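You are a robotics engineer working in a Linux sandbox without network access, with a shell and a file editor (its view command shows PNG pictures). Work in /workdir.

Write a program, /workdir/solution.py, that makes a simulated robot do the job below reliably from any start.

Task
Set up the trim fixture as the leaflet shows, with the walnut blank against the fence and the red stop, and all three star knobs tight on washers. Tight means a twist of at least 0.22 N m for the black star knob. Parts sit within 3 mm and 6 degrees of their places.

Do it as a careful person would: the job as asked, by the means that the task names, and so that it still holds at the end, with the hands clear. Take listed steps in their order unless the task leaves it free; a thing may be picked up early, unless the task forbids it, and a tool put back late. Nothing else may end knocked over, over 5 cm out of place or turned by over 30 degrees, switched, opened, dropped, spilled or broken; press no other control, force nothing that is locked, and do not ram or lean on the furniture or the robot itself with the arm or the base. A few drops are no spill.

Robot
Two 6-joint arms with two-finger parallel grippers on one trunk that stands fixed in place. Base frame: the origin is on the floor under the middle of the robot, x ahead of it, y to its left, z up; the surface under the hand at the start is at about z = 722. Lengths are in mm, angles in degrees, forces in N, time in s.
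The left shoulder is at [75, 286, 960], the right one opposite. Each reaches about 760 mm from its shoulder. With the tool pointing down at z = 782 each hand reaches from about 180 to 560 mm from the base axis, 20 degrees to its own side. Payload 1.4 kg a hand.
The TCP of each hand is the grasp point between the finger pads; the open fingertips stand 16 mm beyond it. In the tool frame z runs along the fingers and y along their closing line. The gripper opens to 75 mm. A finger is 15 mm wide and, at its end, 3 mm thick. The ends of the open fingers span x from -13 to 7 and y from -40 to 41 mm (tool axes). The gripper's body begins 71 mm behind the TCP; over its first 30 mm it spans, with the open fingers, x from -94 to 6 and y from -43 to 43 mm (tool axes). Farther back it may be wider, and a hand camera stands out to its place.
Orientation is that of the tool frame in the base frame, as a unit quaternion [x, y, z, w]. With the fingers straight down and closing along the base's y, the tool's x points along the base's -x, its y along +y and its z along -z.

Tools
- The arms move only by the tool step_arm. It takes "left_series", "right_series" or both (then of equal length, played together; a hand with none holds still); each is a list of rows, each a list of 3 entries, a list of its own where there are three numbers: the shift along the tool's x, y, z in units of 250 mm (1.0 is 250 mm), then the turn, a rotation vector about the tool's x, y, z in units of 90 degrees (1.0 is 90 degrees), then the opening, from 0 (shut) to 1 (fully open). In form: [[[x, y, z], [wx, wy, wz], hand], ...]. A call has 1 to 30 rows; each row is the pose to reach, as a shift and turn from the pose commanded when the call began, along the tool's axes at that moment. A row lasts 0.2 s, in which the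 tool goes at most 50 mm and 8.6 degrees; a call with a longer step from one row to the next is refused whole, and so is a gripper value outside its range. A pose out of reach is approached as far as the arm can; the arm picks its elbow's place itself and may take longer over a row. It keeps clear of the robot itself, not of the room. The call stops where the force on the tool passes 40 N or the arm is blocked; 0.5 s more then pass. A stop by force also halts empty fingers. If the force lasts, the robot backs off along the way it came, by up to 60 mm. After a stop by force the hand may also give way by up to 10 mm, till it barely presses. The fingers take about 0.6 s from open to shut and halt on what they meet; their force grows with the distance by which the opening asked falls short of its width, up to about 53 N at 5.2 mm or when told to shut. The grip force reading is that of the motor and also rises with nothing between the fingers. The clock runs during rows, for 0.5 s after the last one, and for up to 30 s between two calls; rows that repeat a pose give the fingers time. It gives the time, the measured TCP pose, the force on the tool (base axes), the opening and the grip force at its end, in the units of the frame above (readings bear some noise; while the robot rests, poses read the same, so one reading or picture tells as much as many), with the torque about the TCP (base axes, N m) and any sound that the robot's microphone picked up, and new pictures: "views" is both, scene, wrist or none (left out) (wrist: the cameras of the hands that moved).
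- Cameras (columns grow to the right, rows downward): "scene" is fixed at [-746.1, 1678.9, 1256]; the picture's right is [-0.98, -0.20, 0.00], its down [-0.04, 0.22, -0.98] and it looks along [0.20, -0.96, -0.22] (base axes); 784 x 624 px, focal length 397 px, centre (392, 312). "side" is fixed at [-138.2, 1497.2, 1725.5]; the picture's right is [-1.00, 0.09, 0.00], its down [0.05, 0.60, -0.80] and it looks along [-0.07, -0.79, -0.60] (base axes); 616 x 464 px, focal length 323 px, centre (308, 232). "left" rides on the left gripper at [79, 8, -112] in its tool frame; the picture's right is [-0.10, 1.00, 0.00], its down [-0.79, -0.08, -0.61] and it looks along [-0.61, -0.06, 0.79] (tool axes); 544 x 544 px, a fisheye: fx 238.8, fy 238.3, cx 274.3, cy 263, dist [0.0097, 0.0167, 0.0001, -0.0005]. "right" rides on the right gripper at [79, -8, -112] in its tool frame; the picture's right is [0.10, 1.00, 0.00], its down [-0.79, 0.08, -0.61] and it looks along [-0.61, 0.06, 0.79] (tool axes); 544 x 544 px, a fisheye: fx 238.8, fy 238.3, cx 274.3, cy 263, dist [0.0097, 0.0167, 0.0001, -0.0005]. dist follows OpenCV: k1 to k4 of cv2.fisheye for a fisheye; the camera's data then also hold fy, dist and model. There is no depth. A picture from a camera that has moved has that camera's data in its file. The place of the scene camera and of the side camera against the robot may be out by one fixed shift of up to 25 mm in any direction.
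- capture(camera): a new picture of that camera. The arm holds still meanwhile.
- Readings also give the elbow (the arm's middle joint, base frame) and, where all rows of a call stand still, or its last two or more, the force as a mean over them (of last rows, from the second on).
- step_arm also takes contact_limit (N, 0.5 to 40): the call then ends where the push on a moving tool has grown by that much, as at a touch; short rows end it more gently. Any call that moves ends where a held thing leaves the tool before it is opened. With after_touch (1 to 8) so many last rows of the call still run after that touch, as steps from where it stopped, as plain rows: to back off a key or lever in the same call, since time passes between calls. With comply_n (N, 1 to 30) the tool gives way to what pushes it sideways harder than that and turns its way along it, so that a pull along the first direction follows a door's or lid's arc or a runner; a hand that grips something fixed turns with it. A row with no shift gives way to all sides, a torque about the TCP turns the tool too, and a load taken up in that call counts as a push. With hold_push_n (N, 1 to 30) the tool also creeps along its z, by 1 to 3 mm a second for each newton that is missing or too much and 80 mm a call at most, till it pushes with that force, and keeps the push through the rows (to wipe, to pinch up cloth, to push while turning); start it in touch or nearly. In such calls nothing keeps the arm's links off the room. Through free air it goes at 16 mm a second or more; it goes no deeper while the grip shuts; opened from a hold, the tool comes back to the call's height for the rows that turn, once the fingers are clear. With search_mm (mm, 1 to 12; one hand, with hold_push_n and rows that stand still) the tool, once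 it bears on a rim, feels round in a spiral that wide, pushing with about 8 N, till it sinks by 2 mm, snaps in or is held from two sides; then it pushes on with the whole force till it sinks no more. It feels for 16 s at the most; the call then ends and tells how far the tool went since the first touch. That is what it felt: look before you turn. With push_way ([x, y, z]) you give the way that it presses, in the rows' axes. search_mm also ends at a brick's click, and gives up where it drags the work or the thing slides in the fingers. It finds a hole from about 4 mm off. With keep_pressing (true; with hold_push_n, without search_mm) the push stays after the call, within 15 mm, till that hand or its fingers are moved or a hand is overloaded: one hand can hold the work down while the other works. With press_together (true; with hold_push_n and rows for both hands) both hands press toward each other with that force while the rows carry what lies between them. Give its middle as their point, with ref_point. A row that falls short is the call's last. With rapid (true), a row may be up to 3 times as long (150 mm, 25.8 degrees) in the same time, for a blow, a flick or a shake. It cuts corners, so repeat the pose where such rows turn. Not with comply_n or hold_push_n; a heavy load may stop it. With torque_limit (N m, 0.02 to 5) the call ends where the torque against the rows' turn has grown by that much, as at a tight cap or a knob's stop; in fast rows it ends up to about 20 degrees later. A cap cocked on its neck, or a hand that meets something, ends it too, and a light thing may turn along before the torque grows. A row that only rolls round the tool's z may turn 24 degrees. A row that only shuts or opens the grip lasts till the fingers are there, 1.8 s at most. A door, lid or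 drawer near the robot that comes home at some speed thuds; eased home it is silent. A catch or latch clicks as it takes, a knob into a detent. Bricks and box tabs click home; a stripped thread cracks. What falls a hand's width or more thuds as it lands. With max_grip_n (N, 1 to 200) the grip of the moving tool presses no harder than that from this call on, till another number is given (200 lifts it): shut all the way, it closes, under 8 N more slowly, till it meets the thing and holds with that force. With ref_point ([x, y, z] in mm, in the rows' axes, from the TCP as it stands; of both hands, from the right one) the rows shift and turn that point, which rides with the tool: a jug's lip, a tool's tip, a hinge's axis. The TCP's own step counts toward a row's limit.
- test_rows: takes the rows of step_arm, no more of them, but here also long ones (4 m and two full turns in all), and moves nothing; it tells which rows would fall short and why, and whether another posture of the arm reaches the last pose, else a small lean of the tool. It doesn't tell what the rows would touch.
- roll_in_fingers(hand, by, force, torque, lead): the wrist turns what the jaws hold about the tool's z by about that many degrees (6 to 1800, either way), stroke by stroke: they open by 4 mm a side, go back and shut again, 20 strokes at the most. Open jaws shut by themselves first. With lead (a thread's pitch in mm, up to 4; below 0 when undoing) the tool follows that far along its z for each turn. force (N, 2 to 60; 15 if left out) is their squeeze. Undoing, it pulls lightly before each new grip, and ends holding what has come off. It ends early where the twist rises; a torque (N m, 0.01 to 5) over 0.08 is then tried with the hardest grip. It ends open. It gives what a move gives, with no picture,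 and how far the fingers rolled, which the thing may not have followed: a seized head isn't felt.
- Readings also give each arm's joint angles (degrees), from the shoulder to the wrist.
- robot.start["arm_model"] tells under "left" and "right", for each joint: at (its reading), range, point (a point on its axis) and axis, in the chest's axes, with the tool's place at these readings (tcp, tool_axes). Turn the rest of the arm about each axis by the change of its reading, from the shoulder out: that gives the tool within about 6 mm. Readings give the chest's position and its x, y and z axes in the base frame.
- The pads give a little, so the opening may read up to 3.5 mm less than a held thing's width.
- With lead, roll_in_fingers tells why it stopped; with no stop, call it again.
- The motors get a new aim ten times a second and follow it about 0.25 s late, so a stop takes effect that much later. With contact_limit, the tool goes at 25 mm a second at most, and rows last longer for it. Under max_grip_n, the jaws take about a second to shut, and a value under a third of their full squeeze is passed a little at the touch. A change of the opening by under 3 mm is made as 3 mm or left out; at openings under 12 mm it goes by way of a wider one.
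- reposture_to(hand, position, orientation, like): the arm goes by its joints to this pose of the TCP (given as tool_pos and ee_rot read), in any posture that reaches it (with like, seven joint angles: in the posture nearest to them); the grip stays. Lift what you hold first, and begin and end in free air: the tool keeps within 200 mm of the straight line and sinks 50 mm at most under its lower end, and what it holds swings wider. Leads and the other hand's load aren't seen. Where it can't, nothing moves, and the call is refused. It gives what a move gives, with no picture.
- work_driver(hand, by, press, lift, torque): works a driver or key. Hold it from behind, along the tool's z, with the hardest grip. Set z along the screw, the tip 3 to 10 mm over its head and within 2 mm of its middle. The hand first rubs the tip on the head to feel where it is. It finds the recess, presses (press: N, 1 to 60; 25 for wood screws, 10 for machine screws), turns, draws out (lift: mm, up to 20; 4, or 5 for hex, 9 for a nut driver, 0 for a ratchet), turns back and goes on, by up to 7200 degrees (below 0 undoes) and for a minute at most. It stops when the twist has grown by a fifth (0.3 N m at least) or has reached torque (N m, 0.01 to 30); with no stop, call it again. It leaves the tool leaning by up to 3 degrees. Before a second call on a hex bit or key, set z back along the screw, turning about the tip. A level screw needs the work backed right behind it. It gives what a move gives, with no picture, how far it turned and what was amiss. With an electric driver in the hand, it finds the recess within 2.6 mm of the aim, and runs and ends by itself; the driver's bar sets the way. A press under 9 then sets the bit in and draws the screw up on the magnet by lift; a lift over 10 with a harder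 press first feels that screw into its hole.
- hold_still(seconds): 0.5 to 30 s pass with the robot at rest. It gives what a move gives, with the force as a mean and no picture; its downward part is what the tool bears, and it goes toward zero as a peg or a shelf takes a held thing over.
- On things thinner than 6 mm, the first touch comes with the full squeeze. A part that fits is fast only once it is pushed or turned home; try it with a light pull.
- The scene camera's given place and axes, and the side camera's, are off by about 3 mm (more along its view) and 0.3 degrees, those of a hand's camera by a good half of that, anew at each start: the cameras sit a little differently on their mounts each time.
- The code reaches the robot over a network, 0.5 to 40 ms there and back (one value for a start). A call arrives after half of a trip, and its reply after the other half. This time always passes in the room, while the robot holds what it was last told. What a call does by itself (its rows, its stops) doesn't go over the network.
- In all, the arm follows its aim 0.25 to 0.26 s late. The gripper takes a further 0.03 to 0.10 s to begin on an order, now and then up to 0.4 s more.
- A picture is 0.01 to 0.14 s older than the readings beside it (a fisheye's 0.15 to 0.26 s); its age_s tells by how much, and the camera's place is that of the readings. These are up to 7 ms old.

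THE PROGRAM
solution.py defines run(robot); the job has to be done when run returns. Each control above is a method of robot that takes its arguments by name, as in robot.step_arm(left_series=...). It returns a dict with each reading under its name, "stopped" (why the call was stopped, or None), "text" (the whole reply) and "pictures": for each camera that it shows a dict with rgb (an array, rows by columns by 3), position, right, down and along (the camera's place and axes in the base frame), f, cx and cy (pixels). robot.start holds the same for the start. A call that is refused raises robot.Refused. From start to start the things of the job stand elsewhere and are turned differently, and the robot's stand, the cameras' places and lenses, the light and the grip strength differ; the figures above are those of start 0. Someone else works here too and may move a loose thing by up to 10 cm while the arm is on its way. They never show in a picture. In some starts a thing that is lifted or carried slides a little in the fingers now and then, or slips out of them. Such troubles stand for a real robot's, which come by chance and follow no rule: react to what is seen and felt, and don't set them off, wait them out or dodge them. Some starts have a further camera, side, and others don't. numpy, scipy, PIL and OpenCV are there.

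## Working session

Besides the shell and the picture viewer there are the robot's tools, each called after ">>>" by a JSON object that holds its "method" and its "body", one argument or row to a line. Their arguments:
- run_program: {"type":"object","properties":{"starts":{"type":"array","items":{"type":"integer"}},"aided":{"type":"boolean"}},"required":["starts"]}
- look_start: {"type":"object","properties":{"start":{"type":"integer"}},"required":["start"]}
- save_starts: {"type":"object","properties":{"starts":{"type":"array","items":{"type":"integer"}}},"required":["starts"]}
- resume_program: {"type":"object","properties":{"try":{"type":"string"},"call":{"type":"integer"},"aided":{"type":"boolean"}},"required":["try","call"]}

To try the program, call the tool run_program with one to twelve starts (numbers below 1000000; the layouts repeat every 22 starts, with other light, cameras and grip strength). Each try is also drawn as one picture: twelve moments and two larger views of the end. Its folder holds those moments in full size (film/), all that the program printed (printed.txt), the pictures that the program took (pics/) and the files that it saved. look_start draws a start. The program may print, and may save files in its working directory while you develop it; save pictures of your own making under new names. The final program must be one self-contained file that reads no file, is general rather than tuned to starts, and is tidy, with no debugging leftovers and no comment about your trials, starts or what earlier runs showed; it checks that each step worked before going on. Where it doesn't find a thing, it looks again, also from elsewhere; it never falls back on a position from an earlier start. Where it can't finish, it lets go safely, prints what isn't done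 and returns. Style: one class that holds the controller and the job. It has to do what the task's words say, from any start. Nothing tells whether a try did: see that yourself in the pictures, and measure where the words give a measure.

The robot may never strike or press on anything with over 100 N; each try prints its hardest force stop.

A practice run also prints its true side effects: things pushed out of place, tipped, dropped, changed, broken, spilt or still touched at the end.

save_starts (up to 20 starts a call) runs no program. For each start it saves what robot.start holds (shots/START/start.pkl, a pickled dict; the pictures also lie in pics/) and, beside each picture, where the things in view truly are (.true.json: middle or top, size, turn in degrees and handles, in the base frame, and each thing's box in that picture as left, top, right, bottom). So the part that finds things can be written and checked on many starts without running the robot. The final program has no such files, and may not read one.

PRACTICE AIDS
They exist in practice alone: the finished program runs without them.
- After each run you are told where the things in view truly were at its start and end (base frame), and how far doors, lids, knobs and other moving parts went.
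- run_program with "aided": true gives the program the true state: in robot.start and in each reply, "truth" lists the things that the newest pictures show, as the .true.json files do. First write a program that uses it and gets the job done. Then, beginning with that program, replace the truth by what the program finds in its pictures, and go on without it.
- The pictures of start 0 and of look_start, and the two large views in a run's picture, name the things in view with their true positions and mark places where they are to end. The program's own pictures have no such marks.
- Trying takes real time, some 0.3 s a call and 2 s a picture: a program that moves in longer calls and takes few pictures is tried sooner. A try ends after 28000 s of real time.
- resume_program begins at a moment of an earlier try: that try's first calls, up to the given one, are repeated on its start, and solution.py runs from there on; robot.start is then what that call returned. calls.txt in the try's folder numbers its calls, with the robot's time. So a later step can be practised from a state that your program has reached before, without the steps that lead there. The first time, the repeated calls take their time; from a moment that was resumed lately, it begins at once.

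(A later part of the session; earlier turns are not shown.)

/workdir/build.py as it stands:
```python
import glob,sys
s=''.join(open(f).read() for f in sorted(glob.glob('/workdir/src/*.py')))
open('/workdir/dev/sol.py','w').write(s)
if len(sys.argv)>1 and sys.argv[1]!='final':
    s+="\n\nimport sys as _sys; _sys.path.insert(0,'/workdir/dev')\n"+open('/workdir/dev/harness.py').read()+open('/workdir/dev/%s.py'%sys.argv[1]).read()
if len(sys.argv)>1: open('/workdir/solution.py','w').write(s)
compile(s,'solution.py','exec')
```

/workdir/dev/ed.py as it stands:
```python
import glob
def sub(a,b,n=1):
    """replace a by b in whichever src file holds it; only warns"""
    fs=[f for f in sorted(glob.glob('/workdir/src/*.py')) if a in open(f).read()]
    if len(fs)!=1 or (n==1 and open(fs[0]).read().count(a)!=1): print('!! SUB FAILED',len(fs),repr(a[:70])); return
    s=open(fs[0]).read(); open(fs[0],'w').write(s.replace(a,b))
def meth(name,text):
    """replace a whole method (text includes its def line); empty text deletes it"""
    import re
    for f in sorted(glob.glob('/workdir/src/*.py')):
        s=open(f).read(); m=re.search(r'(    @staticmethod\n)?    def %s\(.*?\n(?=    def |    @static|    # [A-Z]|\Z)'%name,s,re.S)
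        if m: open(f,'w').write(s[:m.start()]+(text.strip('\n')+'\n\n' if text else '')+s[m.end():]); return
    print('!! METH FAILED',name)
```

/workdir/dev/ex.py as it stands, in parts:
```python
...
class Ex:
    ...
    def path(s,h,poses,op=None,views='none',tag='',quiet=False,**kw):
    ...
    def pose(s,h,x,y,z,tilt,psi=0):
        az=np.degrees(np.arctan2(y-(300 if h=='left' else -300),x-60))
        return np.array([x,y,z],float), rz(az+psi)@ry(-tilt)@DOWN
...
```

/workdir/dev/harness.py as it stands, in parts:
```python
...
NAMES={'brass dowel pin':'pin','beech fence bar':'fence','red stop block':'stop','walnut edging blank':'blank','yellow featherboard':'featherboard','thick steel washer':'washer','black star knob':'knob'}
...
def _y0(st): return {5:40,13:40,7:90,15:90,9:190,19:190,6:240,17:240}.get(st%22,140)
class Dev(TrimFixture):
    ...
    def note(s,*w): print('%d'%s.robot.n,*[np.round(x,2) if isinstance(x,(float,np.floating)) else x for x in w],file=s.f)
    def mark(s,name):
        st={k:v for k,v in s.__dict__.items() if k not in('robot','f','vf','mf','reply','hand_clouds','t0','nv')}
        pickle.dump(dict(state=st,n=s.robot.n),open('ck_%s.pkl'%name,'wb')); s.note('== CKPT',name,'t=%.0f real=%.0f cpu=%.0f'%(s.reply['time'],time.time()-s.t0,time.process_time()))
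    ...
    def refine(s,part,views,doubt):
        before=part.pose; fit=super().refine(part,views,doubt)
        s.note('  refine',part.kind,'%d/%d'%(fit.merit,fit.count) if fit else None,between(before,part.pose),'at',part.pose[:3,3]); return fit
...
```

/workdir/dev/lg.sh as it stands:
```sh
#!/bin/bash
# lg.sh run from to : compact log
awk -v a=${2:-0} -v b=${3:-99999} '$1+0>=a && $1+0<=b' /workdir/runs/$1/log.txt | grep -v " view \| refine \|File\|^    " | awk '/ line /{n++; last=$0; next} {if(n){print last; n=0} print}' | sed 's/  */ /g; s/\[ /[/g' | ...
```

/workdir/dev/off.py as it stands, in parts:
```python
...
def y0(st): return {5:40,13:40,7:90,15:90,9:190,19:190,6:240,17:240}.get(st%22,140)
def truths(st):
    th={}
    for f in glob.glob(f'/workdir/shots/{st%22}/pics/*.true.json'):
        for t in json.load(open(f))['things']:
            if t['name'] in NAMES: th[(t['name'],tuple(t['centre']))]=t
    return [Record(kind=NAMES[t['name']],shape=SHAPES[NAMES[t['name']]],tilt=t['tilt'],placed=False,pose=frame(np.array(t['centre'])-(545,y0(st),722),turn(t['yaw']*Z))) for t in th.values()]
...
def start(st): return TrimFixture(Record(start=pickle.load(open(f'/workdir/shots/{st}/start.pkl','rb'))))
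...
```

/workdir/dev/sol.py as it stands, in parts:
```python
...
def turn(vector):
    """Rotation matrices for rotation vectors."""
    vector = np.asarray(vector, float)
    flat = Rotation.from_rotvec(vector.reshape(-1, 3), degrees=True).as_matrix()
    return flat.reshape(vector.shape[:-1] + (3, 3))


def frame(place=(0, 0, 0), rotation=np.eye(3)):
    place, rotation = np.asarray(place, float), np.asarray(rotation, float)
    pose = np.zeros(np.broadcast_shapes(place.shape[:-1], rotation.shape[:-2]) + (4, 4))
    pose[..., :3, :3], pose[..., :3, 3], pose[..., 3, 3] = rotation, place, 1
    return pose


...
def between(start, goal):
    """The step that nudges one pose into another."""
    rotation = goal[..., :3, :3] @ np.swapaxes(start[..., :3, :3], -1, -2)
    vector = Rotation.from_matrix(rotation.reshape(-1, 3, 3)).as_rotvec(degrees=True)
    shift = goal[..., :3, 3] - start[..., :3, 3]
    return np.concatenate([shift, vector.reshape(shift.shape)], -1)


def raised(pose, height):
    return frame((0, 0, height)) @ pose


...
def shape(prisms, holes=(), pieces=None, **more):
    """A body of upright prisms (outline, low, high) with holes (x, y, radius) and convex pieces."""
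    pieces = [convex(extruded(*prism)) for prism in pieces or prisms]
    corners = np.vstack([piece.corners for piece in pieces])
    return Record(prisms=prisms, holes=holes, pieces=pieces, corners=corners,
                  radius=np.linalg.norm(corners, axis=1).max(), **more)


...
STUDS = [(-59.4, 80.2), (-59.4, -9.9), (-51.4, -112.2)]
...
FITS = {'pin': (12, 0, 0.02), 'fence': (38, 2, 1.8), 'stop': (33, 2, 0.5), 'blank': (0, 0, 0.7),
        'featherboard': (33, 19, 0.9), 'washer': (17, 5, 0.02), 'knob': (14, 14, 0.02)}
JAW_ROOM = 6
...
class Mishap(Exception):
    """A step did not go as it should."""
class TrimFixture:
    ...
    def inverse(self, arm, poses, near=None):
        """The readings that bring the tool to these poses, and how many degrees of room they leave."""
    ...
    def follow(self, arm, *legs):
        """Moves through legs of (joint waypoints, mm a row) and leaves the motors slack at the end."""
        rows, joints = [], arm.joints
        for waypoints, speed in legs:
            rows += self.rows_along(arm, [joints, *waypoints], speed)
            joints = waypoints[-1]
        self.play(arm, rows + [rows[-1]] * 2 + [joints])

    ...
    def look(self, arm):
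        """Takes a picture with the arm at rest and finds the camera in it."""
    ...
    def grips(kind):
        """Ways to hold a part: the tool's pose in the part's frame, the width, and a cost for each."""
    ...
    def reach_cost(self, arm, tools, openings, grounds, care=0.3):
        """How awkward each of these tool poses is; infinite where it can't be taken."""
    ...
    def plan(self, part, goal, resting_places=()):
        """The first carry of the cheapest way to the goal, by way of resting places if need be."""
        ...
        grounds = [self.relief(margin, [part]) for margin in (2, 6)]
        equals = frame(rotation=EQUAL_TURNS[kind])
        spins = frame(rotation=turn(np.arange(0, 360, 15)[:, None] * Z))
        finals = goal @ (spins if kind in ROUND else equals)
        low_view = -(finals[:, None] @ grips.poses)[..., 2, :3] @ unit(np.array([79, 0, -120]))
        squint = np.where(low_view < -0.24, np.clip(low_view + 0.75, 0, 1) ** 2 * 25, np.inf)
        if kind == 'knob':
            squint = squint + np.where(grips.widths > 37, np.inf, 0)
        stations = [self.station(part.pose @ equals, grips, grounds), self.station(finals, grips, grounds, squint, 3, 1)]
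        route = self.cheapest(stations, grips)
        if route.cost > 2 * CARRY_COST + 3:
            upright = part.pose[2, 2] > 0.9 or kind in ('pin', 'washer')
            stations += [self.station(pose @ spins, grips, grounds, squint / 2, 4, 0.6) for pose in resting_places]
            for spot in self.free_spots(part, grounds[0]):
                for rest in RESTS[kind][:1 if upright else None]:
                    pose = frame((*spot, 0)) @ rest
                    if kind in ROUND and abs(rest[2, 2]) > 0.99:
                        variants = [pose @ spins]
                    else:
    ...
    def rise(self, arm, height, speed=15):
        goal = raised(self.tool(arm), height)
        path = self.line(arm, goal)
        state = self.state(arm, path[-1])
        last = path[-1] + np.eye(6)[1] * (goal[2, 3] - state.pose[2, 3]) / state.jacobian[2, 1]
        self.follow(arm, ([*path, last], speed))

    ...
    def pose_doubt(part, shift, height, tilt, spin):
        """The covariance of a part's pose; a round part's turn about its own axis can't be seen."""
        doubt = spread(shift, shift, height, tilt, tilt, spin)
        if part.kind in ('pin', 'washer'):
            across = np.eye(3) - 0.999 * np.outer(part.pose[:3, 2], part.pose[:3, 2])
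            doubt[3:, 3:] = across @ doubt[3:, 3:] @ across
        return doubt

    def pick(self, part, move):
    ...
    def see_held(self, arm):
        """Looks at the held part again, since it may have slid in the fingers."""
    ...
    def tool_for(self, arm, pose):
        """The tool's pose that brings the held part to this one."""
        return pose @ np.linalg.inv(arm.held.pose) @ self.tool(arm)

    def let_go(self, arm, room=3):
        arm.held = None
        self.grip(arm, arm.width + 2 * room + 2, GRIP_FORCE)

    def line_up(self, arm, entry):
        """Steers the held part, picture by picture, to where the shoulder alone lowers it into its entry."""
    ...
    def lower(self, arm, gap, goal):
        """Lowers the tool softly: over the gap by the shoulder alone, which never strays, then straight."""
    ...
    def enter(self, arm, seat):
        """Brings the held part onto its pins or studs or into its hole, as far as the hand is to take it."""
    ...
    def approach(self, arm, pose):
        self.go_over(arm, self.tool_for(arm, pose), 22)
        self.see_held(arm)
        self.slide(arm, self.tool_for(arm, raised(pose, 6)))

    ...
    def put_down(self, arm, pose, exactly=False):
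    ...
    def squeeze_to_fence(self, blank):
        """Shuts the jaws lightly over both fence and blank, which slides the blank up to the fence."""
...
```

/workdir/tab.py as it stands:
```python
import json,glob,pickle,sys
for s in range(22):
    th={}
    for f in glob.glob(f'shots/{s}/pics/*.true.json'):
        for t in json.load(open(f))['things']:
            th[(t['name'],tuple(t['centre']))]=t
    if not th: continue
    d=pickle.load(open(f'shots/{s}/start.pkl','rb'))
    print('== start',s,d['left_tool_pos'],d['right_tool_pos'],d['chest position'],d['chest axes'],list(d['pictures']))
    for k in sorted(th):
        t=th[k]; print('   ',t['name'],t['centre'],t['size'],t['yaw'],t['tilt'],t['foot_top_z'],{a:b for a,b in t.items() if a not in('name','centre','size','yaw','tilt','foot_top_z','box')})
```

```bash
cd /workdir && ls runs/017_start6 runs/017_start6/film; dev/lg.sh 017_start6 250 400 | tail -30; cat dev/off.py; python3 tab.py | head -60
```

```text
runs/017_start6:
calls.txt
ck_blank.pkl
ck_cal.pkl
ck_feather.pkl
ck_fence.pkl
ck_pins.pkl
ck_stop.pkl
ck_washers.pkl
film
film.png
log.txt
moves.pkl
pics
printed.txt
solution.py
views.pkl

runs/017_start6/film:
00_0s.png
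01_28s.png
02_58s.png
03_87s.png
04_115s.png
05_144s.png
06_180s.png
07_225s.png
08_280s.png
09_369s.png
10_456s.png
11_536s.png
255 gripped 22.5 [0.9 -0.3 0.7 0.2 0.2 -0.1]
271 line 2 [-0.3 0.4 0. 0.7 0.8 1.6] 5.08
273 sunk [0.5 -0. -0.3 -0.2 -0.4 0. ] [0. 0.6 1.6]
274 entered [0.6 0.4 -12.1 -0.3 -0.7 0.2] [0.9 0.8 0.3]
276 SEATED washer [0.2 0.4 1. 0. 0. 0. ]
277 PLAN washer left 8.3 1 tilt 30.0 30.0 [22.4 37.1 104.9 7.4 92.5 6.1]
285 gripped 22.5 [-1. 0.2 1.2 -0.3 0.5 -0.2]
297 line 2 [0.4 -0.1 0. 0.4 1.1 1.8] 6.94
299 sunk [1.3 0.6 1.5 -0.1 -0.3 0.1] [0.4 -0.9 1.7]
300 entered [1.5 0.7 -10.5 -0.4 -0.8 0.2] [0.7 0. 0.6]
302 SEATED washer [0.1 0.5 1.1 -0. -0.1 -0. ]
303 == CKPT washers t=536 real=809 cpu=21
from sol import *
import pickle,json,glob,time
from vis import save
np.set_printoptions(suppress=True,linewidth=200,precision=1)
NAMES={'brass dowel pin':'pin','beech fence bar':'fence','red stop block':'stop','walnut edging blank':'blank','yellow featherboard':'featherboard','thick steel washer':'washer','black star knob':'knob'}
def y0(st): return {5:40,13:40,7:90,15:90,9:190,19:190,6:240,17:240}.get(st%22,140)
def truths(st):
    th={}
    for f in glob.glob(f'/workdir/shots/{st%22}/pics/*.true.json'):
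        for t in json.load(open(f))['things']:
            if t['name'] in NAMES: th[(t['name'],tuple(t['centre']))]=t
    return [Record(kind=NAMES[t['name']],shape=SHAPES[NAMES[t['name']]],tilt=t['tilt'],placed=False,pose=frame(np.array(t['centre'])-(545,y0(st),722),turn(t['yaw']*Z))) for t in th.values()]
def overlay(c,view,things,s=2,mask=True):
    im=cv2.resize(view.image.clip(0,255).astype(np.uint8),None,fx=s,fy=s,interpolation=cv2.INTER_CUBIC)
    eye=view.pose[:3,3]
    for t in things:
        P,W,k=c.edges(t,eye); ok=np.ones(len(P),bool)
        for o in things: ok&=~c.hidden_by(o,eye,P,-0.3)
        for p in (c.project(view,P[ok])+.5)*s-.5:
            if np.abs(p).max()<1e4: cv2.circle(im,tuple(np.round(p*16).astype(int)),8,(255,0,255),-1,cv2.LINE_AA,4)
    if mask:
        cs,_=cv2.findContours(cv2.resize(view.free.astype(np.uint8),None,fx=s,fy=s),cv2.RETR_LIST,cv2.CHAIN_APPROX_NONE); cv2.drawContours(im,cs,-1,(0,255,0),1)
    return im
def start(st): return TrimFixture(Record(start=pickle.load(open(f'/workdir/shots/{st}/start.pkl','rb'))))
def crop(c,v,at,size,px=250,things=(),allthings=()):
    eye=v.pose[:3,3]; at=np.array(at,float); z=at-eye; D=np.linalg.norm(z); z/=D; x=unit(np.cross(z,Z)); y=np.cross(z,x)
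    a=(np.arange(px)-px/2+.5)/px*size
    uv=c.project(v,at+a[None,:,None]*x+a[:,None,None]*y).astype(np.float32)
    im=cv2.remap(v.image.astype(np.float32),uv,None,cv2.INTER_LANCZOS4).clip(0,255).astype(np.uint8)
    for t in things:
        P,W,k=c.edges(t,eye); ok=np.ones(len(P),bool)
        for o in list(things)+list(allthings): ok&=~c.hidden_by(o,eye,P,-0.3)
        d=P[ok]-eye; d=d/(d@z)[:,None]*D
        for p in np.c_[d@x,d@y]/size*px+px/2-.5:
            if np.abs(p).max()<1e4: cv2.circle(im,tuple(np.round(p*16).astype(int)),12,(255,0,255) if t.kind!='stop' else (0,255,255),-1,cv2.LINE_AA,4)
    cv2.putText(im,'%d el%d'%(D,np.degrees(np.arcsin(-z[2]))),(3,12),0,0.42,(0,0,255))
    return im
def allviews():
    V=pickle.load(open('/workdir/dev/views.pkl','rb'))
    for st,v in V: v.image=v.image.astype(np.float32)
    return V
== start 0 [263.4, 64.4, 1008.6] [335.3, -207.4, 954.2] [0.0, -0.1, 959.9] [[1.0, 0.0, 0.0], [0.0, 1.0, 0.0], [0.0, 0.0, 1.0]] ['scene', 'right', 'left', 'side']
    beech fence bar [545.0, 345.0, 749.0] [280.0, 30.0, 30.0] 0.0 0 [734.0, 764.0] {}
    black star knob [443.0, -48.0, 746.0] [40.0, 35.0, 24.0] -74.0 0 [734.0, 758.0] {}
    black star knob [530.0, -195.0, 746.0] [40.0, 35.0, 24.0] 0.0 0 [734.0, 758.0] {}
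    black star knob [558.0, -314.0, 734.0] [40.0, 35.0, 24.0] -119.0 180 [722.0, 746.0] {}
    brass dowel pin [460.0, -227.0, 759.0] [10.0, 10.0, 50.0] -90.0 0 [734.0, 784.0] {}
    brass dowel pin [460.0, -183.0, 759.0] [10.0, 10.0, 50.0] -90.0 0 [734.0, 784.0] {}
    fixture parts board [545.0, 140.0, 735.0] [800.0, 320.0, 26.0] -90.0 0 [722.0, 748.0] {}
    red stop block [631.0, -106.0, 742.0] [44.0, 70.0, 16.0] -156.0 0 [734.0, 750.0] {}
    studded fixture plate [510.0, 140.0, 759.0] [300.0, 140.0, 50.0] -90.0 0 [734.0, 784.0] {}
    thick steel washer [460.0, -122.0, 743.0] [24.0, 23.0, 3.0] -90.0 0 [742.0, 745.0] {}
    thick steel washer [515.0, -122.0, 743.0] [24.0, 23.0, 3.0] -90.0 0 [742.0, 745.0] {}
    thick steel washer [570.0, -122.0, 743.0] [24.0, 23.0, 3.0] -90.0 0 [742.0, 745.0] {}
    walnut edging blank [600.0, 418.0, 744.0] [220.0, 12.0, 20.0] -178.0 0 [734.0, 754.0] {}
    yellow featherboard [592.0, 501.0, 742.0] [150.0, 59.0, 16.0] -158.0 0 [734.0, 750.0] {}
== start 1 [313.0, 112.0, 954.5] [295.1, -151.7, 1016.5] [0.0, 0.0, 960.1] [[1.0, 0.0, 0.0], [0.0, 1.0, 0.0], [0.0, 0.0, 1.0]] ['scene', 'right', 'left', 'side']
    beech fence bar [545.0, 345.0, 749.0] [280.0, 30.0, 30.0] 0.0 0 [734.0, 764.0] {}
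    black star knob [412.0, -77.0, 746.0] [40.0, 35.0, 24.0] -177.0 0 [734.0, 758.0] {}
    black star knob [579.0, -179.0, 746.0] [40.0, 35.0, 24.0] 58.0 0 [734.0, 758.0] {}
    black star knob [644.0, -277.0, 737.0] [40.0, 35.0, 24.0] 152.0 53 [709.0, 765.0] {}
    brass dowel pin [460.0, -227.0, 759.0] [10.0, 10.0, 50.0] -90.0 0 [734.0, 784.0] {}
    brass dowel pin [460.0, -183.0, 759.0] [10.0, 10.0, 50.0] -90.0 0 [734.0, 784.0] {}
    fixture parts board [545.0, 140.0, 735.0] [800.0, 320.0, 26.0] -90.0 0 [722.0, 748.0] {}
    red stop block [654.0, 36.0, 742.0] [44.0, 70.0, 16.0] -144.0 0 [734.0, 750.0] {}
    studded fixture plate [510.0, 140.0, 759.0] [300.0, 140.0, 50.0] -90.0 0 [734.0, 784.0] {}
    thick steel washer [460.0, -122.0, 743.0] [24.0, 23.0, 3.0] -90.0 0 [742.0, 745.0] {}
    thick steel washer [515.0, -122.0, 743.0] [24.0, 23.0, 3.0] -90.0 0 [742.0, 745.0] {}
    thick steel washer [570.0, -122.0, 743.0] [24.0, 23.0, 3.0] -90.0 0 [742.0, 745.0] {}
    walnut edging blank [545.0, 405.0, 744.0] [220.0, 12.0, 20.0] 0.0 0 [734.0, 754.0] {}
    yellow featherboard [584.0, 504.0, 742.0] [150.0, 59.0, 16.0] -165.0 0 [734.0, 750.0] {}
== start 2 [271.0, 449.6, 999.9] [338.3, -202.1, 981.8] [0.1, 0.2, 959.9] [[1.0, 0.0, 0.0], [0.0, 1.0, 0.0], [0.0, 0.0, 1.0]] ['scene', 'right', 'left', 'side']
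    beech fence bar [545.0, 345.0, 749.0] [280.0, 30.0, 30.0] 0.0 0 [734.0, 764.0] {}
    black star knob [367.0, -89.0, 739.0] [40.0, 35.0, 24.0] 119.0 90 [713.0, 766.0] {}
    black star knob [539.0, -278.0, 737.0] [40.0, 35.0, 24.0] -157.0 53 [709.0, 765.0] {}
    black star knob [636.0, -159.0, 746.0] [40.0, 35.0, 24.0] 132.0 0 [734.0, 758.0] {}
    brass dowel pin [460.0, -227.0, 759.0] [10.0, 10.0, 50.0] -90.0 0 [734.0, 784.0] {}
    brass dowel pin [460.0, -183.0, 759.0] [10.0, 10.0, 50.0] -90.0 0 [734.0, 784.0] {}
    red stop block [687.0, 90.0, 742.0] [44.0, 70.0, 16.0] 179.0 0 [734.0, 750.0] {}
    thick steel washer [460.0, -122.0, 743.0] [24.0, 23.0, 3.0] -90.0 0 [742.0, 745.0] {}
    thick steel washer [515.0, -122.0, 743.0] [24.0, 23.0, 3.0] -90.0 0 [742.0, 745.0] {}
    thick steel washer [570.0, -122.0, 743.0] [24.0, 23.0, 3.0] -90.0 0 [742.0, 745.0] {}
    walnut edging blank [545.0, 405.0, 744.0] [220.0, 12.0, 20.0] 0.0 0 [734.0, 754.0] {}
    yellow featherboard [572.0, 527.0, 742.0] [150.0, 59.0, 16.0] -136.0 0 [734.0, 750.0] {}
== start 3 [359.4, 167.1, 954.9] [289.8, -164.1, 985.5] [0.1, -0.1, 960.1] [[1.0, 0.0, 0.0], [0.0, 1.0, 0.0], [0.0, 0.0, 1.0]] ['scene', 'right', 'left', 'side']
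    beech fence bar [545.0, 345.0, 749.0] [280.0, 30.0, 30.0] 0.0 0 [734.0, 764.0] {}
    black star knob [370.0, -90.0, 737.0] [40.0, 35.0, 24.0] 34.0 53 [709.0, 765.0] {}
    black star knob [579.0, -271.0, 735.0] [40.0, 35.0, 24.0] 163.0 6 [721.0, 749.0] {}
    black star knob [605.0, -195.0, 746.0] [40.0, 35.0, 24.0] 0.0 0 [734.0, 758.0] {}
    brass dowel pin [460.0, -227.0, 759.0] [10.0, 10.0, 50.0] -90.0 0 [734.0, 784.0] {}
    brass dowel pin [460.0, -183.0, 759.0] [10.0, 10.0, 50.0] -90.0 0 [734.0, 784.0] {}
    fixture parts board [545.0, 140.0, 735.0] [800.0, 320.0, 26.0] -90.0 0 [722.0, 748.0] {}
    red stop block [658.0, 142.0, 742.0] [44.0, 70.0, 16.0] 87.0 0 [734.0, 750.0] {}
    studded fixture plate [510.0, 140.0, 759.0] [300.0, 140.0, 50.0] -90.0 0 [734.0, 784.0] {}
    thick steel washer [460.0, -122.0, 743.0] [24.0, 23.0, 3.0] -90.0 0 [742.0, 745.0] {}
    thick steel washer [515.0, -122.0, 743.0] [24.0, 23.0, 3.0] -90.0 0 [742.0, 745.0] {}
    thick steel washer [570.0, -122.0, 743.0] [24.0, 23.0, 3.0] -90.0 0 [742.0, 745.0] {}
    walnut edging blank [590.0, 398.0, 744.0] [220.0, 12.0, 20.0] -3.0 0 [734.0, 754.0] {}
    yellow featherboard [626.0, 514.0, 742.0] [150.0, 59.0, 16.0] -107.0 0 [734.0, 750.0] {}
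== start 4 [305.3, 138.8, 1011.1] [353.5, -173.4, 954.3] [0.0, -0.1, 960.0] [[1.0, 0.0, 0.0], [0.0, 1.0, 0.0], [0.0, 0.0, 1.0]] ['scene', 'right', 'left', 'side']
    beech fence bar [545.0, 345.0, 749.0] [280.0, 30.0, 30.0] 0.0 0 [734.0, 764.0] {}Traceback (most recent call last):
  File "/workdir/tab.py", line 11, in <module>
    t=th[k]; print('   ',t['name'],t['centre'],t['size'],t['yaw'],t['tilt'],t['foot_top_z'],{a:b for a,b in t.items() if a not in('name','centre','size','yaw','tilt','foot_top_z','box')})
             ~~~~~^^^^^^^^^^^^^^^^^^^^^^^^^^^^^^^^^^^^^^^^^^^^^^^^^^^^^^^^^^^^^^^^^^^^^^^^^^^^^^^^^^^^^^^^^^^^^^^^^^^^^^^^^^^^^^^^^^^^^^^^^^^^^^^^^^^^^^^^^^^^^^^^^^^^^^^^^^^^^^^^^^^^^^^^^
BrokenPipeError: [Errno 32] Broken pipe
```

View /workdir/start0/pics/000_right.png

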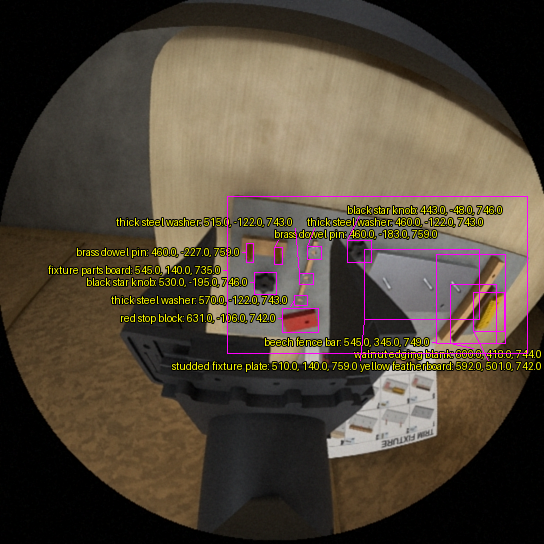

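View /workdir/runs/017_start6/film.png

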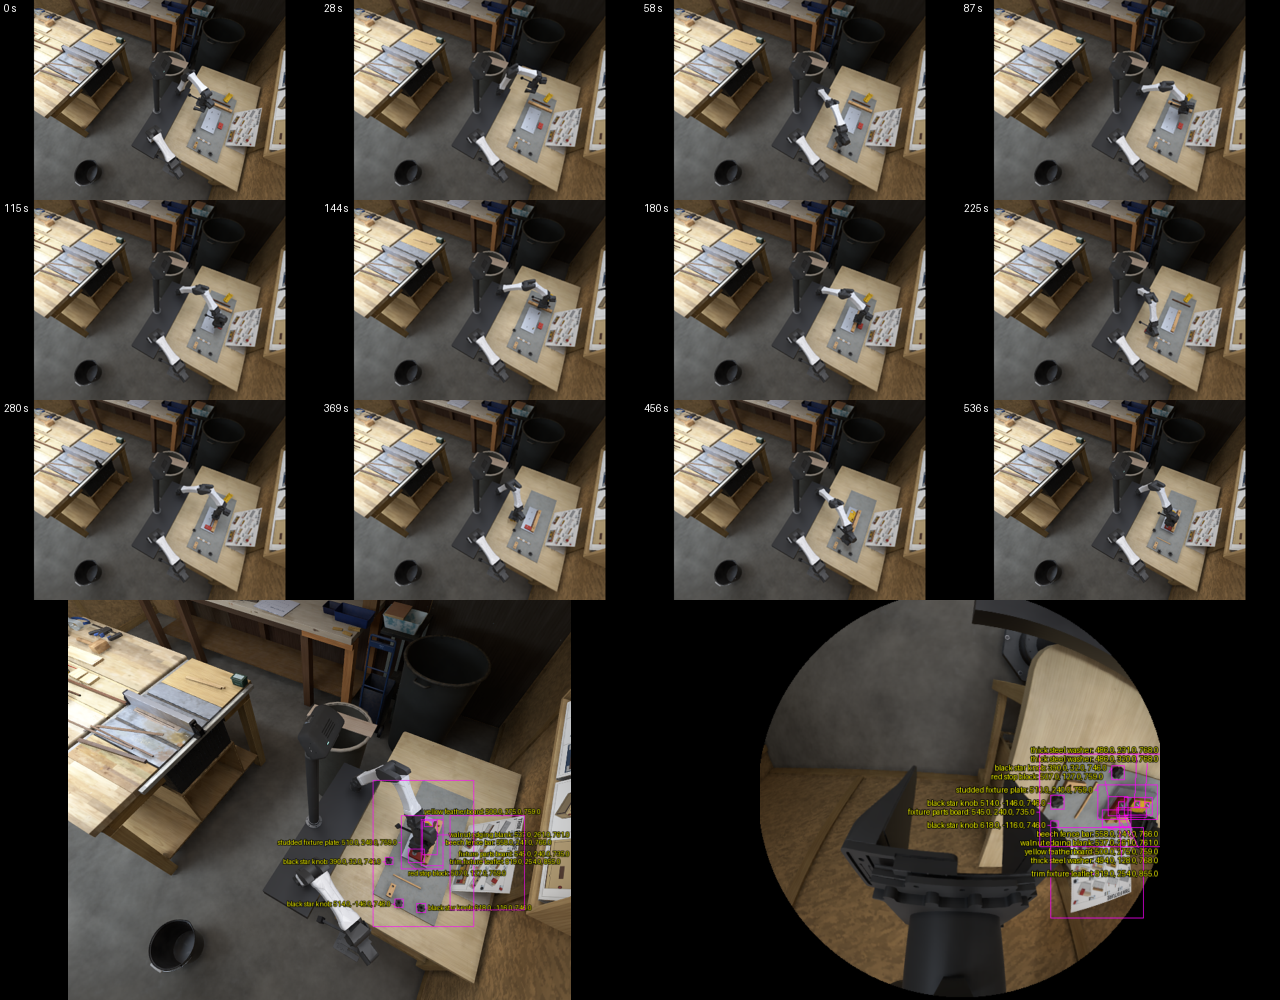

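```bash
cd /workdir && python3 - <<'E'
import sys; sys.path.insert(0,'dev')
from off import *
for st in range(22):
    T=truths(st)
    print(st,y0(st),' '.join('%s(%d,%d,%d y%d t%d)'%(t.kind[:2],*t.pose[:3,3],np.degrees(np.arctan2(t.pose[1,0],t.pose[0,0])),t.tilt) for t in sorted(T,key=lambda t:t.kind) if t.kind in('knob','stop','featherboard','blank','fence')))
E
```

```text
0 140 bl(55,278,22 y-178 t0) fe(47,361,20 y-158 t0) fe(0,205,27 y0 t0) kn(-102,-188,24 y-74 t0) kn(-15,-335,24 y0 t0) kn(13,-454,12 y-119 t180) st(86,-246,20 y-156 t0)
1 140 bl(0,265,22 y0 t0) fe(39,364,20 y-165 t0) fe(0,205,27 y0 t0) kn(-133,-217,24 y-177 t0) kn(34,-319,24 y58 t0) kn(99,-417,15 y152 t53) st(109,-104,20 y-144 t0)
2 140 bl(0,265,22 y0 t0) fe(27,387,20 y-136 t0) fe(0,205,27 y0 t0) kn(-178,-229,17 y119 t90) kn(-6,-418,15 y-157 t53) kn(91,-299,24 y132 t0) st(142,-50,20 y179 t0)
3 140 bl(45,258,22 y-3 t0) fe(81,374,20 y-106 t0) fe(0,205,27 y0 t0) kn(-175,-230,15 y34 t53) kn(34,-411,13 y163 t6) kn(60,-335,24 y0 t0) st(113,2,20 y87 t0)
4 140 bl(0,265,22 y0 t0) fe(75,363,20 y-76 t0) fe(0,205,27 y0 t0) kn(-121,-216,24 y94 t0) kn(50,-386,24 y-171 t0) kn(100,-323,24 y-172 t0) st(120,-61,20 y-173 t0)
5 40 bl(0,265,22 y0 t0) fe(85,373,20 y-59 t0) fe(0,205,27 y0 t0) kn(-180,-191,17 y80 t90) kn(-13,-355,24 y-86 t0) kn(97,-318,24 y6 t0) st(61,-196,20 y84 t0)
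6 240 bl(0,265,22 y0 t0) fe(53,378,20 y75 t0) fe(0,205,27 y0 t0) kn(-155,-208,24 y-84 t0) kn(-31,-386,24 y-154 t0) kn(73,-356,24 y124 t0) st(76,-22,20 y0 t0)
7 90 bl(0,265,22 y0 t0) fe(-34,384,20 y-36 t0) fe(-10,212,27 y177 t0) kn(-158,-202,24 y-99 t0) kn(-15,-335,24 y0 t0) kn(54,-362,24 y127 t0) st(118,-234,20 y56 t0)
8 140 bl(0,265,22 y0 t0) fe(60,406,19 y48 t9) fe(0,205,27 y0 t0) kn(-173,-209,13 y-25 t5) kn(-35,-376,24 y59 t0) kn(51,-383,24 y-169 t0) st(110,-136,20 y142 t0)
9 190 bl(0,265,22 y0 t0) fe(95,334,20 y-176 t0) fe(0,205,27 y0 t0) kn(-151,-234,24 y-88 t0) kn(6,-394,24 y-43 t0) kn(93,-278,24 y-24 t0) st(133,-199,20 y-15 t0)
10 140 bl(0,265,22 y0 t0) fe(-38,372,20 y-46 t0) fe(0,205,27 y0 t0) kn(-159,-231,24 y43 t0) kn(-15,-335,24 y0 t0) kn(42,-399,24 y-46 t0) st(112,-103,20 y-83 t0)
11 140 bl(87,268,22 y176 t0) fe(-1,389,20 y-111 t0) fe(0,205,27 y0 t0) kn(-127,-202,24 y-100 t0) kn(11,-412,13 y-62 t6) kn(80,-415,15 y-6 t53) st(135,-18,20 y-169 t0)
12 140 bl(65,253,22 y-178 t0) fe(-53,404,19 y99 t8) fe(0,205,27 y0 t0) kn(-75,-205,24 y0 t0) kn(-29,-387,24 y-72 t0) kn(21,-330,24 y-4 t0) st(99,-209,20 y-8 t0)
13 40 bl(69,322,22 y0 t0) fe(-65,382,20 y-9 t0) fe(0,205,27 y0 t0) kn(-117,-197,24 y176 t0) kn(-38,-340,24 y21 t0) kn(81,-379,24 y112 t0) st(94,105,20 y108 t0)
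14 140 bl(0,265,22 y0 t0) fe(-44,393,20 y-105 t0) fe(0,205,27 y0 t0) kn(-179,-194,15 y-138 t53) kn(-35,-335,24 y57 t0) kn(84,-379,24 y-25 t0) st(107,-16,20 y-71 t0)
15 90 bl(0,265,22 y0 t0) fe(44,367,20 y55 t0) fe(0,205,27 y0 t0) kn(-46,-197,24 y-66 t0) kn(-7,-321,24 y-27 t0) kn(62,-365,24 y-53 t0) st(102,-84,20 y51 t0)
16 140 bl(0,265,22 y0 t0) fe(30,372,20 y-35 t0) fe(0,205,27 y0 t0) kn(-75,-205,24 y0 t0) kn(4,-384,24 y-63 t0) kn(75,-310,24 y36 t0) st(104,22,20 y-143 t0)
17 240 bl(0,265,22 y0 t0) fe(-72,373,20 y-139 t0) fe(0,205,27 y0 t0) kn(-183,-243,12 y29 t0) kn(-38,-387,24 y66 t0) kn(75,-357,24 y-59 t0) st(143,-271,20 y118 t0)
18 140 bl(24,278,22 y9 t0) fe(-33,398,20 y26 t0) fe(0,205,27 y0 t0) kn(-140,-225,24 y92 t0) kn(21,-369,24 y24 t0) kn(83,-422,17 y-10 t90) st(110,-115,20 y-118 t0)
19 190 bl(0,265,22 y0 t0) fe(33,409,18 y172 t15) fe(-3,190,27 y2 t0) kn(-124,-197,24 y-12 t0) kn(6,-360,24 y61 t0) kn(93,-294,24 y-25 t0) st(118,-61,20 y-36 t0)
20 140 bl(-43,247,22 y176 t0) fe(2,408,19 y-59 t9) fe(0,205,27 y0 t0) kn(-151,-239,24 y33 t0) kn(-9,-422,17 y141 t90) kn(33,-335,24 y68 t0) st(92,-188,20 y52 t0)
21 140 bl(0,265,22 y0 t0) fe(-38,378,20 y104 t0) fe(0,205,27 y0 t0) kn(-75,-205,24 y0 t0) kn(-15,-335,24 y0 t0) kn(86,-311,24 y23 t0) st(111,-166,20 y37 t0)
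```

```bash
cd /workdir && cat dev/tr.py && PYTHONPATH=dev python3 - <<'E'
from ed import *
meth('station','''
    def station(self, poses, grips, grounds, extra=0.0, room=JAW_ROOM, care=0.3, sweep=0):
        """A place for a part, in its equal poses, with what each grip of each arm costs there.

        With a sweep, the hand has to go on through so many of the poses before that one.
        """
        tools = poses[:, None] @ grips.poses
        openings = np.broadcast_to(np.minimum(75, grips.widths + 2 * room), tools.shape[:2]).ravel()
        costs = np.array([self.reach_cost(arm, tools.reshape(-1, 4, 4), openings, grounds, care)
                          .reshape(tools.shape[:2]) + extra for arm in self.arms])
        costs = (costs + np.max([np.roll(costs, step, 1) for step in range(sweep + 1)], 0)) / 2
        return Record(poses=poses, choice=costs.argmin(1), cost=costs.min(1))
''')
sub("""        stations = [self.station(part.pose @ equals, grips, grounds), self.station(finals, grips, grounds, squint, 3, 1)]
""","""        stations = [self.station(part.pose @ equals, grips, grounds),
                    self.station(finals, grips, grounds, squint, 3, 1, 8 * (kind == 'knob'))]
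""")
E
cat >> dev/harness.py <<'E'
def tk(c,near,kind='knob'):
    """truth nearest to a place (world)"""
    T=c.robot.truth
    if not T: return None
    L=T if isinstance(T,list) else [t for v in T.values() for t in (v['things'] if isinstance(v,dict) else v)]
    L=[t for t in L if NAMES.get(t['name'])==kind]
    if not L: return None
    o=np.array([545,_y0(c.st),722]); t=min(L,key=lambda t:np.linalg.norm(t['centre']-o-near))
    return 'TRUE',(t['centre']-o).tolist(),t['yaw'],t['tilt'],{k:v for k,v in t.items() if k not in('name','centre','size','yaw','tilt','box','foot_top_z')}
def sounds(c): return [l for l in c.reply['text'].split('\n') if 'sound' in l or 'hear' in l or 'click' in l or 'crack' in l]
def bring(c,part,seat,rests=()):
    lift,release,_=FITS[part.kind]
    for _ in range(5):
        m=c.plan(part,raised(seat,release),rests)
        if not m: raise Mishap('no plan '+part.kind)
        arm=m.arm; c.note('PLAN',part.kind,arm.name,m.cost,m.station,'tilt',np.degrees(np.arccos(-(m.start@m.grip)[2,2])),np.degrees(np.arccos(-(m.end@m.grip)[2,2])),c.inverse(arm,m.end@m.grip)[0])
        c.pick(part,m)
        if m.station>1+len(rests): c.put_down(arm,m.end); continue
        s=m.end if m.station>1 else raised(m.end,-release)
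        if part.kind=='blank':
            c.put_down(arm,s,True); c.squeeze_to_fence(part); part.placed=True; return arm
        if part.kind=='knob': return arm,s
        c.enter(arm,s); c.let_go(arm); part.pose=s
        v=c.look(arm); c.refine(part,[v],c.pose_doubt(part,.5,3,.5,1)); c.note('SEATED',part.kind,between(s,part.pose))
        c.rise(arm,45)
        if m.station==1: part.placed=True; return arm
E
cat > dev/k1.py <<'E'
def swung(tool,at,a): return frame(at)@frame(rotation=turn(np.asarray(a,float)[...,None]*Z))@frame(-np.asarray(at))@tool
def run(robot):
    st=int(os.path.basename(os.getcwd()).split('start')[1].split('_')[0])
    c=Dev(robot,ckpt='/workdir/runs/017_start%d/ck_washers.pkl'%st)
    try:
        get=lambda k:max([t for t in c.parts if t.kind==k and not t.placed],key=lambda t:t.pose[1,3]-.01*t.pose[0,3])
        k=get('knob'); arm,s=bring(c,k,frame((*STUDS[0],59.5)))
        entry=raised(s,14); at=entry[:3,3]
        def tell(tag): c.note(tag,between(entry,k.pose),'w',arm.width,'F',arm.force,'T',c.reply[arm.name+'_torque'],tk(c,at),sounds(c))
        c.approach(arm,entry); h=c.line_up(arm,entry); tell('lined'); c.mark('klined')
        c.lower(arm,h+2.5,c.tool_for(arm,raised(entry,-5))); tell('low'); c.see_held(arm); tell('lowered'); c.mark('klow')
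        c.note(c.reply['text'])
        t0=c.tool_for(arm,frame((*at[:2],k.pose[2,3]-4),entry[:3,:3]))
        for a in (0,-30,-60,-90):
            q,room=c.inverse(arm,swung(t0,at,a-np.linspace(6,30,5)),arm.joints); c.note('room',room)
            c.follow(arm,(q,20)); tell('turn'); c.see_held(arm); tell('turned')
        c.mark('kturned')
        c.let_go(arm,7); v=c.look(arm); c.refine(k,[v],c.pose_doubt(k,1,2,2,5)); tell('open')
        c.mark('kopen')
        c.rise(arm,45); v=c.look(arm); c.refine(k,[v],c.pose_doubt(k,1,2,2,5)); tell('up')
    except Exception: c.note(traceback.format_exc()); print(traceback.format_exc()[-300:])
E
python3 build.py k1
```

```text
from lv import *
def true_of(v,st):
    T=v.truth
    if isinstance(T,dict): T=T.get('things',T)
    return [(NAMES[t['name']],np.array(t['centre'])-(545,y0(st),722),t) for t in T if t['name'] in NAMES]
if __name__=='__main__':
    run=sys.argv[1]; st=int(run.split('start')[1].split('_')[0]); V=getviews('/workdir/runs/'+run); a,b=int(sys.argv[2]),int(sys.argv[3])
    for n,v in V.items():
        if not a<=v.call<=b: continue
        for t in things_of(v):
            if t.held:
                C=[x for x in true_of(v,st) if x[0]==t.kind]
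                if not C: print(n,v.call,t.kind,'unseen'); continue
                k,p,d=min(C,key=lambda x:np.linalg.norm(x[1]-t.pose[:3,3]))
                print(n,v.call,v.arm[0],t.kind,'true',p,'tilt',d['tilt'],'yaw',d['yaw'],'est-true',t.pose[:3,3]-p,'w',v.width)
```

>>> {"method": "resume_program", "body": {
  "try": "017_start6",
  "call": 303,
  "aided": true
}}

```text
start 6: the program ran to its end; ended at 584 s after 28 calls; force stops 0; side effects: none; picture: runs/018_start6/film.png
truly, at the start (base frame, mm): brass dowel pin middle [460.0, -83.0, 759.0], turned -90.0 degrees; brass dowel pin middle [460.0, -127.0, 759.0], turned -90.0 degrees; beech fence bar middle [545.0, 445.0, 749.0], turned 0.0 degrees; red stop block middle [621.0, 218.0, 742.0], turned 0.0 degrees; walnut edging blank middle [545.0, 505.0, 744.0], turned 0.0 degrees; yellow featherboard middle [598.0, 618.0, 742.0], turned 75.0 degrees; thick steel washer middle [460.0, -22.0, 743.0], turned -90.0 degrees; thick steel washer middle [515.0, -22.0, 743.0], turned -90.0 degrees; thick steel washer middle [570.0, -22.0, 743.0], turned -90.0 degrees; black star knob middle [390.0, 32.0, 746.0], turned -84.0 degrees; black star knob middle [514.0, -146.0, 746.0], turned -154.0 degrees; black star knob middle [618.0, -116.0, 746.0], turned 124.0 degrees; studded fixture plate middle [510.0, 240.0, 759.0], turned -90.0 degrees; fixture parts board middle [545.0, 240.0, 735.0], turned -90.0 degrees
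truly, at the end (base frame, mm): brass dowel pin middle [558.0, 340.0, 764.0], turned -46.0 degrees; beech fence bar middle [558.0, 241.0, 766.0], turned -90.0 degrees; red stop block middle [507.0, 128.0, 759.0], turned -90.0 degrees; walnut edging blank middle [537.0, 261.0, 761.0], turned -90.0 degrees; yellow featherboard middle [500.0, 276.0, 759.0], turned -90.0 degrees; thick steel washer middle [486.0, 321.0, 768.0], turned 62.0 degrees; thick steel washer middle [486.0, 231.0, 768.0], turned -75.0 degrees; thick steel washer middle [494.0, 128.0, 768.0], turned -75.0 degrees; black star knob middle [486.0, 320.0, 789.0], turned -119.0 degrees; black star knob middle [514.0, -146.0, 746.0], turned -154.0 degrees; black star knob middle [618.0, -116.0, 746.0], turned 124.0 degrees; studded fixture plate middle [510.0, 240.0, 759.0], turned -90.0 degrees; fixture parts board middle [545.0, 240.0, 735.0], turned -90.0 degrees; trim fixture leaflet middle [819.0, 254.0, 855.0], turned -90.0 degrees
```

```bash
cd /workdir; grep -v " view " runs/018_start6/log.txt | sed 's/  */ /g' | cut -c1-260
```

```text
303 PLAN knob left 3.19 1 tilt 0.0 0.0 [-7.6 47.6 76.9 55.2 89.1 52. ]
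305 refine knob 33/72 [ 0.3 -0.1 -0. 0. 0. -0.2] at [-154.7 -208.1 24. ]
308 gripped 33.9 [ 1.5 -0.7 -1.4 -0. 0.1 0.2]
309 refine knob 16/46 [ 0.4 -0.1 -0. 0.1 0.1 0.1] at [-154.3 -208.2 23.9]
312 refine knob 19/46 [-0.1 -0.1 -0.2 0. -0. -0.3] at [-63.6 85.6 88. ]
312 refine knob 19/46 [ 0.2 0.4 -0.9 0.5 -0.3 -0.2] at [-63.3 86.1 87.3]
314 refine knob 13/46 [-0.2 0. -0.1 0.2 -0.1 -0.2] at [-58.4 81.5 78.5]
314 refine knob 14/45 [ 0.4 0.9 -1.3 1.3 -0.8 0.3] at [-57.9 82.3 77.3]
314 line 0 [ 1. -1. 0. -0.2 0.3 -0.3] 4.98
317 refine knob 14/46 [-0.1 -0.1 -0.1 0.2 -0.1 0.3] at [-57.2 80.2 78.5]
317 refine knob 14/46 [ 0.4 0.6 -1.1 1.1 -0.5 0.4] at [-56.8 80.9 77.5]
317 line 1 [-0.2 0.3 0. -0. 0.2 -3.1] 5.0
317 lined [ 2.2 0. 5. 0. -0.2 3.1] w 33.9 F [0.3 0.1 0.2] T [0.01, -0.01, -0.02] ('TRUE', [-57.0, 79.0, 79.0], 3.0, 0, {}) []
317 == CKPT klined t=559 real=42 cpu=2
318 low [ 0.1 0.5 -6.9 0.1 -0.3 0. ] w 33.9 F [-0.3 -0.3 -0.6] T [0.1, -0.06, -0.02] ('TRUE', [-59.0, 80.0, 67.0], 0.0, 0, {}) []
319 refine knob 13/46 [-0.1 -0.1 -0.1 0.3 -0.2 -0. ] at [-59.3 80.7 66.6]
319 refine knob 14/46 [ 0.2 0.4 -0.7 0.9 -0.5 0.1] at [-59. 81.2 65.9]
319 lowered [ 0.1 0.5 -6.9 0.2 -0.4 -0.2] w 33.9 F [-0.1 -0.4 -1.1] T [0.08, -0.04, 0.02] ('TRUE', [-59.0, 80.0, 67.0], 0.0, 0, {}) []
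319 == CKPT klow t=564 real=54 cpu=2
319 time: 563.6
left_tool_pos: [485.0, 319.6, 804.3]
left_ee_rot: [-0.495, 0.869, -0.007, 0.001]
left_contact_force: [-0.1, -0.4, -1.1]
left_mean force: [-0.36, -0.27, -0.39]
left_torque: [0.08, -0.04, 0.02]
left_width: 33.9
left_grip_force: 50.9
left_joint angles: [-7.6, 47.7, 0.0, 77.8, 54.1, 89.3, 51.9]
left_elbow: [272.9, 328.0, 1138.0]
right_tool_pos: [322.2, -435.9, 974.1]
right_ee_rot: [-0.013, 1.0, -0.02, 0.0]
right_contact_force: [-0.2, -0.4, 0.2]
right_mean force: [0.07, 0.04, 0.17]
right_torque: [-0.01, 0.0, 0.03]
right_width: 75.0
right_grip_force: 0.0
right_joint angles: [-22.7, 12.8, 0.0, 91.7, 74.6, 92.1, -24.2]
right_elbow: [132.1, -330.0, 1217.2]
left joints allow a turn about the tool's z of: [180.0, -60.0]
chest position: [-0.2, 0.1, 959.8]
chest axes: [[1.0, 0.0, 0.0], [0.0, 1.0, 0.0], [0.0, 0.0, 1.0]]
319 room [33.3 32.7 32.1 31.6 31.2]
320 turn [ 0.7 0.1 -7.2 0.2 -0.4 -29.6] w 33.9 F [2. 0.5 1.3] T [0.06, 0.5, 0.0] ('TRUE', [-59.0, 80.0, 67.0], -29.0, 0, {}) []
321 refine knob 15/46 [-0.2 0. -0.2 0.1 -0. 0.4] at [-58.8 80.4 66.7]
321 refine knob 16/46 [ 0.8 0.6 -1.6 0.6 -0.9 0.5] at [-57.8 80.9 65.3]
321 turned [ 0.6 0.2 -6.8 0. -0. -29. ] w 33.9 F [0.8 0.3 1.6] T [0.01, 0.14, 0.02] ('TRUE', [-59.0, 80.0, 67.0], -29.0, 0, {}) []
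321 room [31.3 31. 30.8 30.7 30.7]
322 turn [ 1.2 0.8 -7. 0.1 -0.1 -59.4] w 33.9 F [ 0.4 -0.7 1.4] T [0.1, -0.11, 0.07] ('TRUE', [-59.0, 80.0, 67.0], -60.0, 0, {}) []
323 refine knob 18/46 [-0.1 0.1 -0.1 0. 0.1 0.4] at [-58.5 80.4 66.3]
323 refine knob 18/46 [ 0.1 0.1 -0.4 0. 0.1 0.5] at [-58.3 80.4 66.1]
323 turned [ 0.9 0.2 -7.2 -0.1 0.1 -59.4] w 33.9 F [-0.3 0.6 1.4] T [0.08, -0.1, 0.03] ('TRUE', [-59.0, 80.0, 67.0], -60.0, 0, {}) []
323 room [30.9 31.1 31.3 31.7 32.1]
324 turn [ 1. -0.3 -7.1 0.1 -0. -89. ] w 33.9 F [-1.3 -0.7 1.9] T [0.01, -0.35, 0.02] ('TRUE', [-59.0, 80.0, 67.0], -89.0, 0, {}) []
325 refine knob 17/46 [ 0. -0.1 -0.4 0.2 0.3 0.1] at [-58.6 79.8 66.2]
325 refine knob 19/47 [ 0.4 -0.4 -1.2 0.3 0.5 0.2] at [-58.1 79.5 65.3]
325 turned [ 0.8 -0.4 -7.3 -0.1 0.3 -89.2] w 33.9 F [0.2 0. 1.5] T [0.0, -0.33, 0.03] ('TRUE', [-59.0, 80.0, 67.0], -89.0, 0, {}) []
325 room [32.6 33.2 33.8 34.5 35.1]
326 turn [ 0.3 -1.3 -7.2 0.1 0.4 -119.3] w 33.9 F [-0.5 -0.7 2.9] T [-0.07, -0.08, 0.04] ('TRUE', [-59.0, 80.0, 67.0], -119.0, 0, {}) []
327 refine knob 13/46 [ 0. -0.1 -0.2 0.2 0.1 -0.2] at [-59. 79.9 66.3]
327 refine knob 14/47 [ 0.4 -0.7 -1.3 0.3 0.2 0.1] at [-58.6 79.2 65.2]
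327 turned [ 0.4 -0.3 -7.2 0.4 -0. -119.5] w 33.9 F [ 0. -0.5 1.1] T [-0.09, -0.02, 0.03] ('TRUE', [-59.0, 80.0, 67.0], -119.0, 0, {}) []
327 == CKPT kturned t=578 real=101 cpu=2
329 refine knob 29/86 [-0.1 0.1 -0.3 0.1 0.4 -0.1] at [-59. 80. 66.]
329 open [ 0.4 -0.2 -7.5 0. 0.3 -119.6] w 50.1 F [-1.3 0.1 0. ] T [0.0, 0.0, 0.0] ('TRUE', [-59.0, 80.0, 67.0], -119.0, 0, {}) []
329 == CKPT kopen t=581 real=106 cpu=2
331 refine knob 33/72 [ 0.1 -0.1 -0.4 0.4 0. 0.4] at [-58.9 79.9 65.5]
331 up [ 0.5 -0.3 -8. 0.2 0.7 -119.2] w 50.1 F [ 1.7 0. -0.6] T [-0.01, 0.01, 0.0] ('TRUE', [-59.0, 80.0, 67.0], -119.0, 0, {}) []
```

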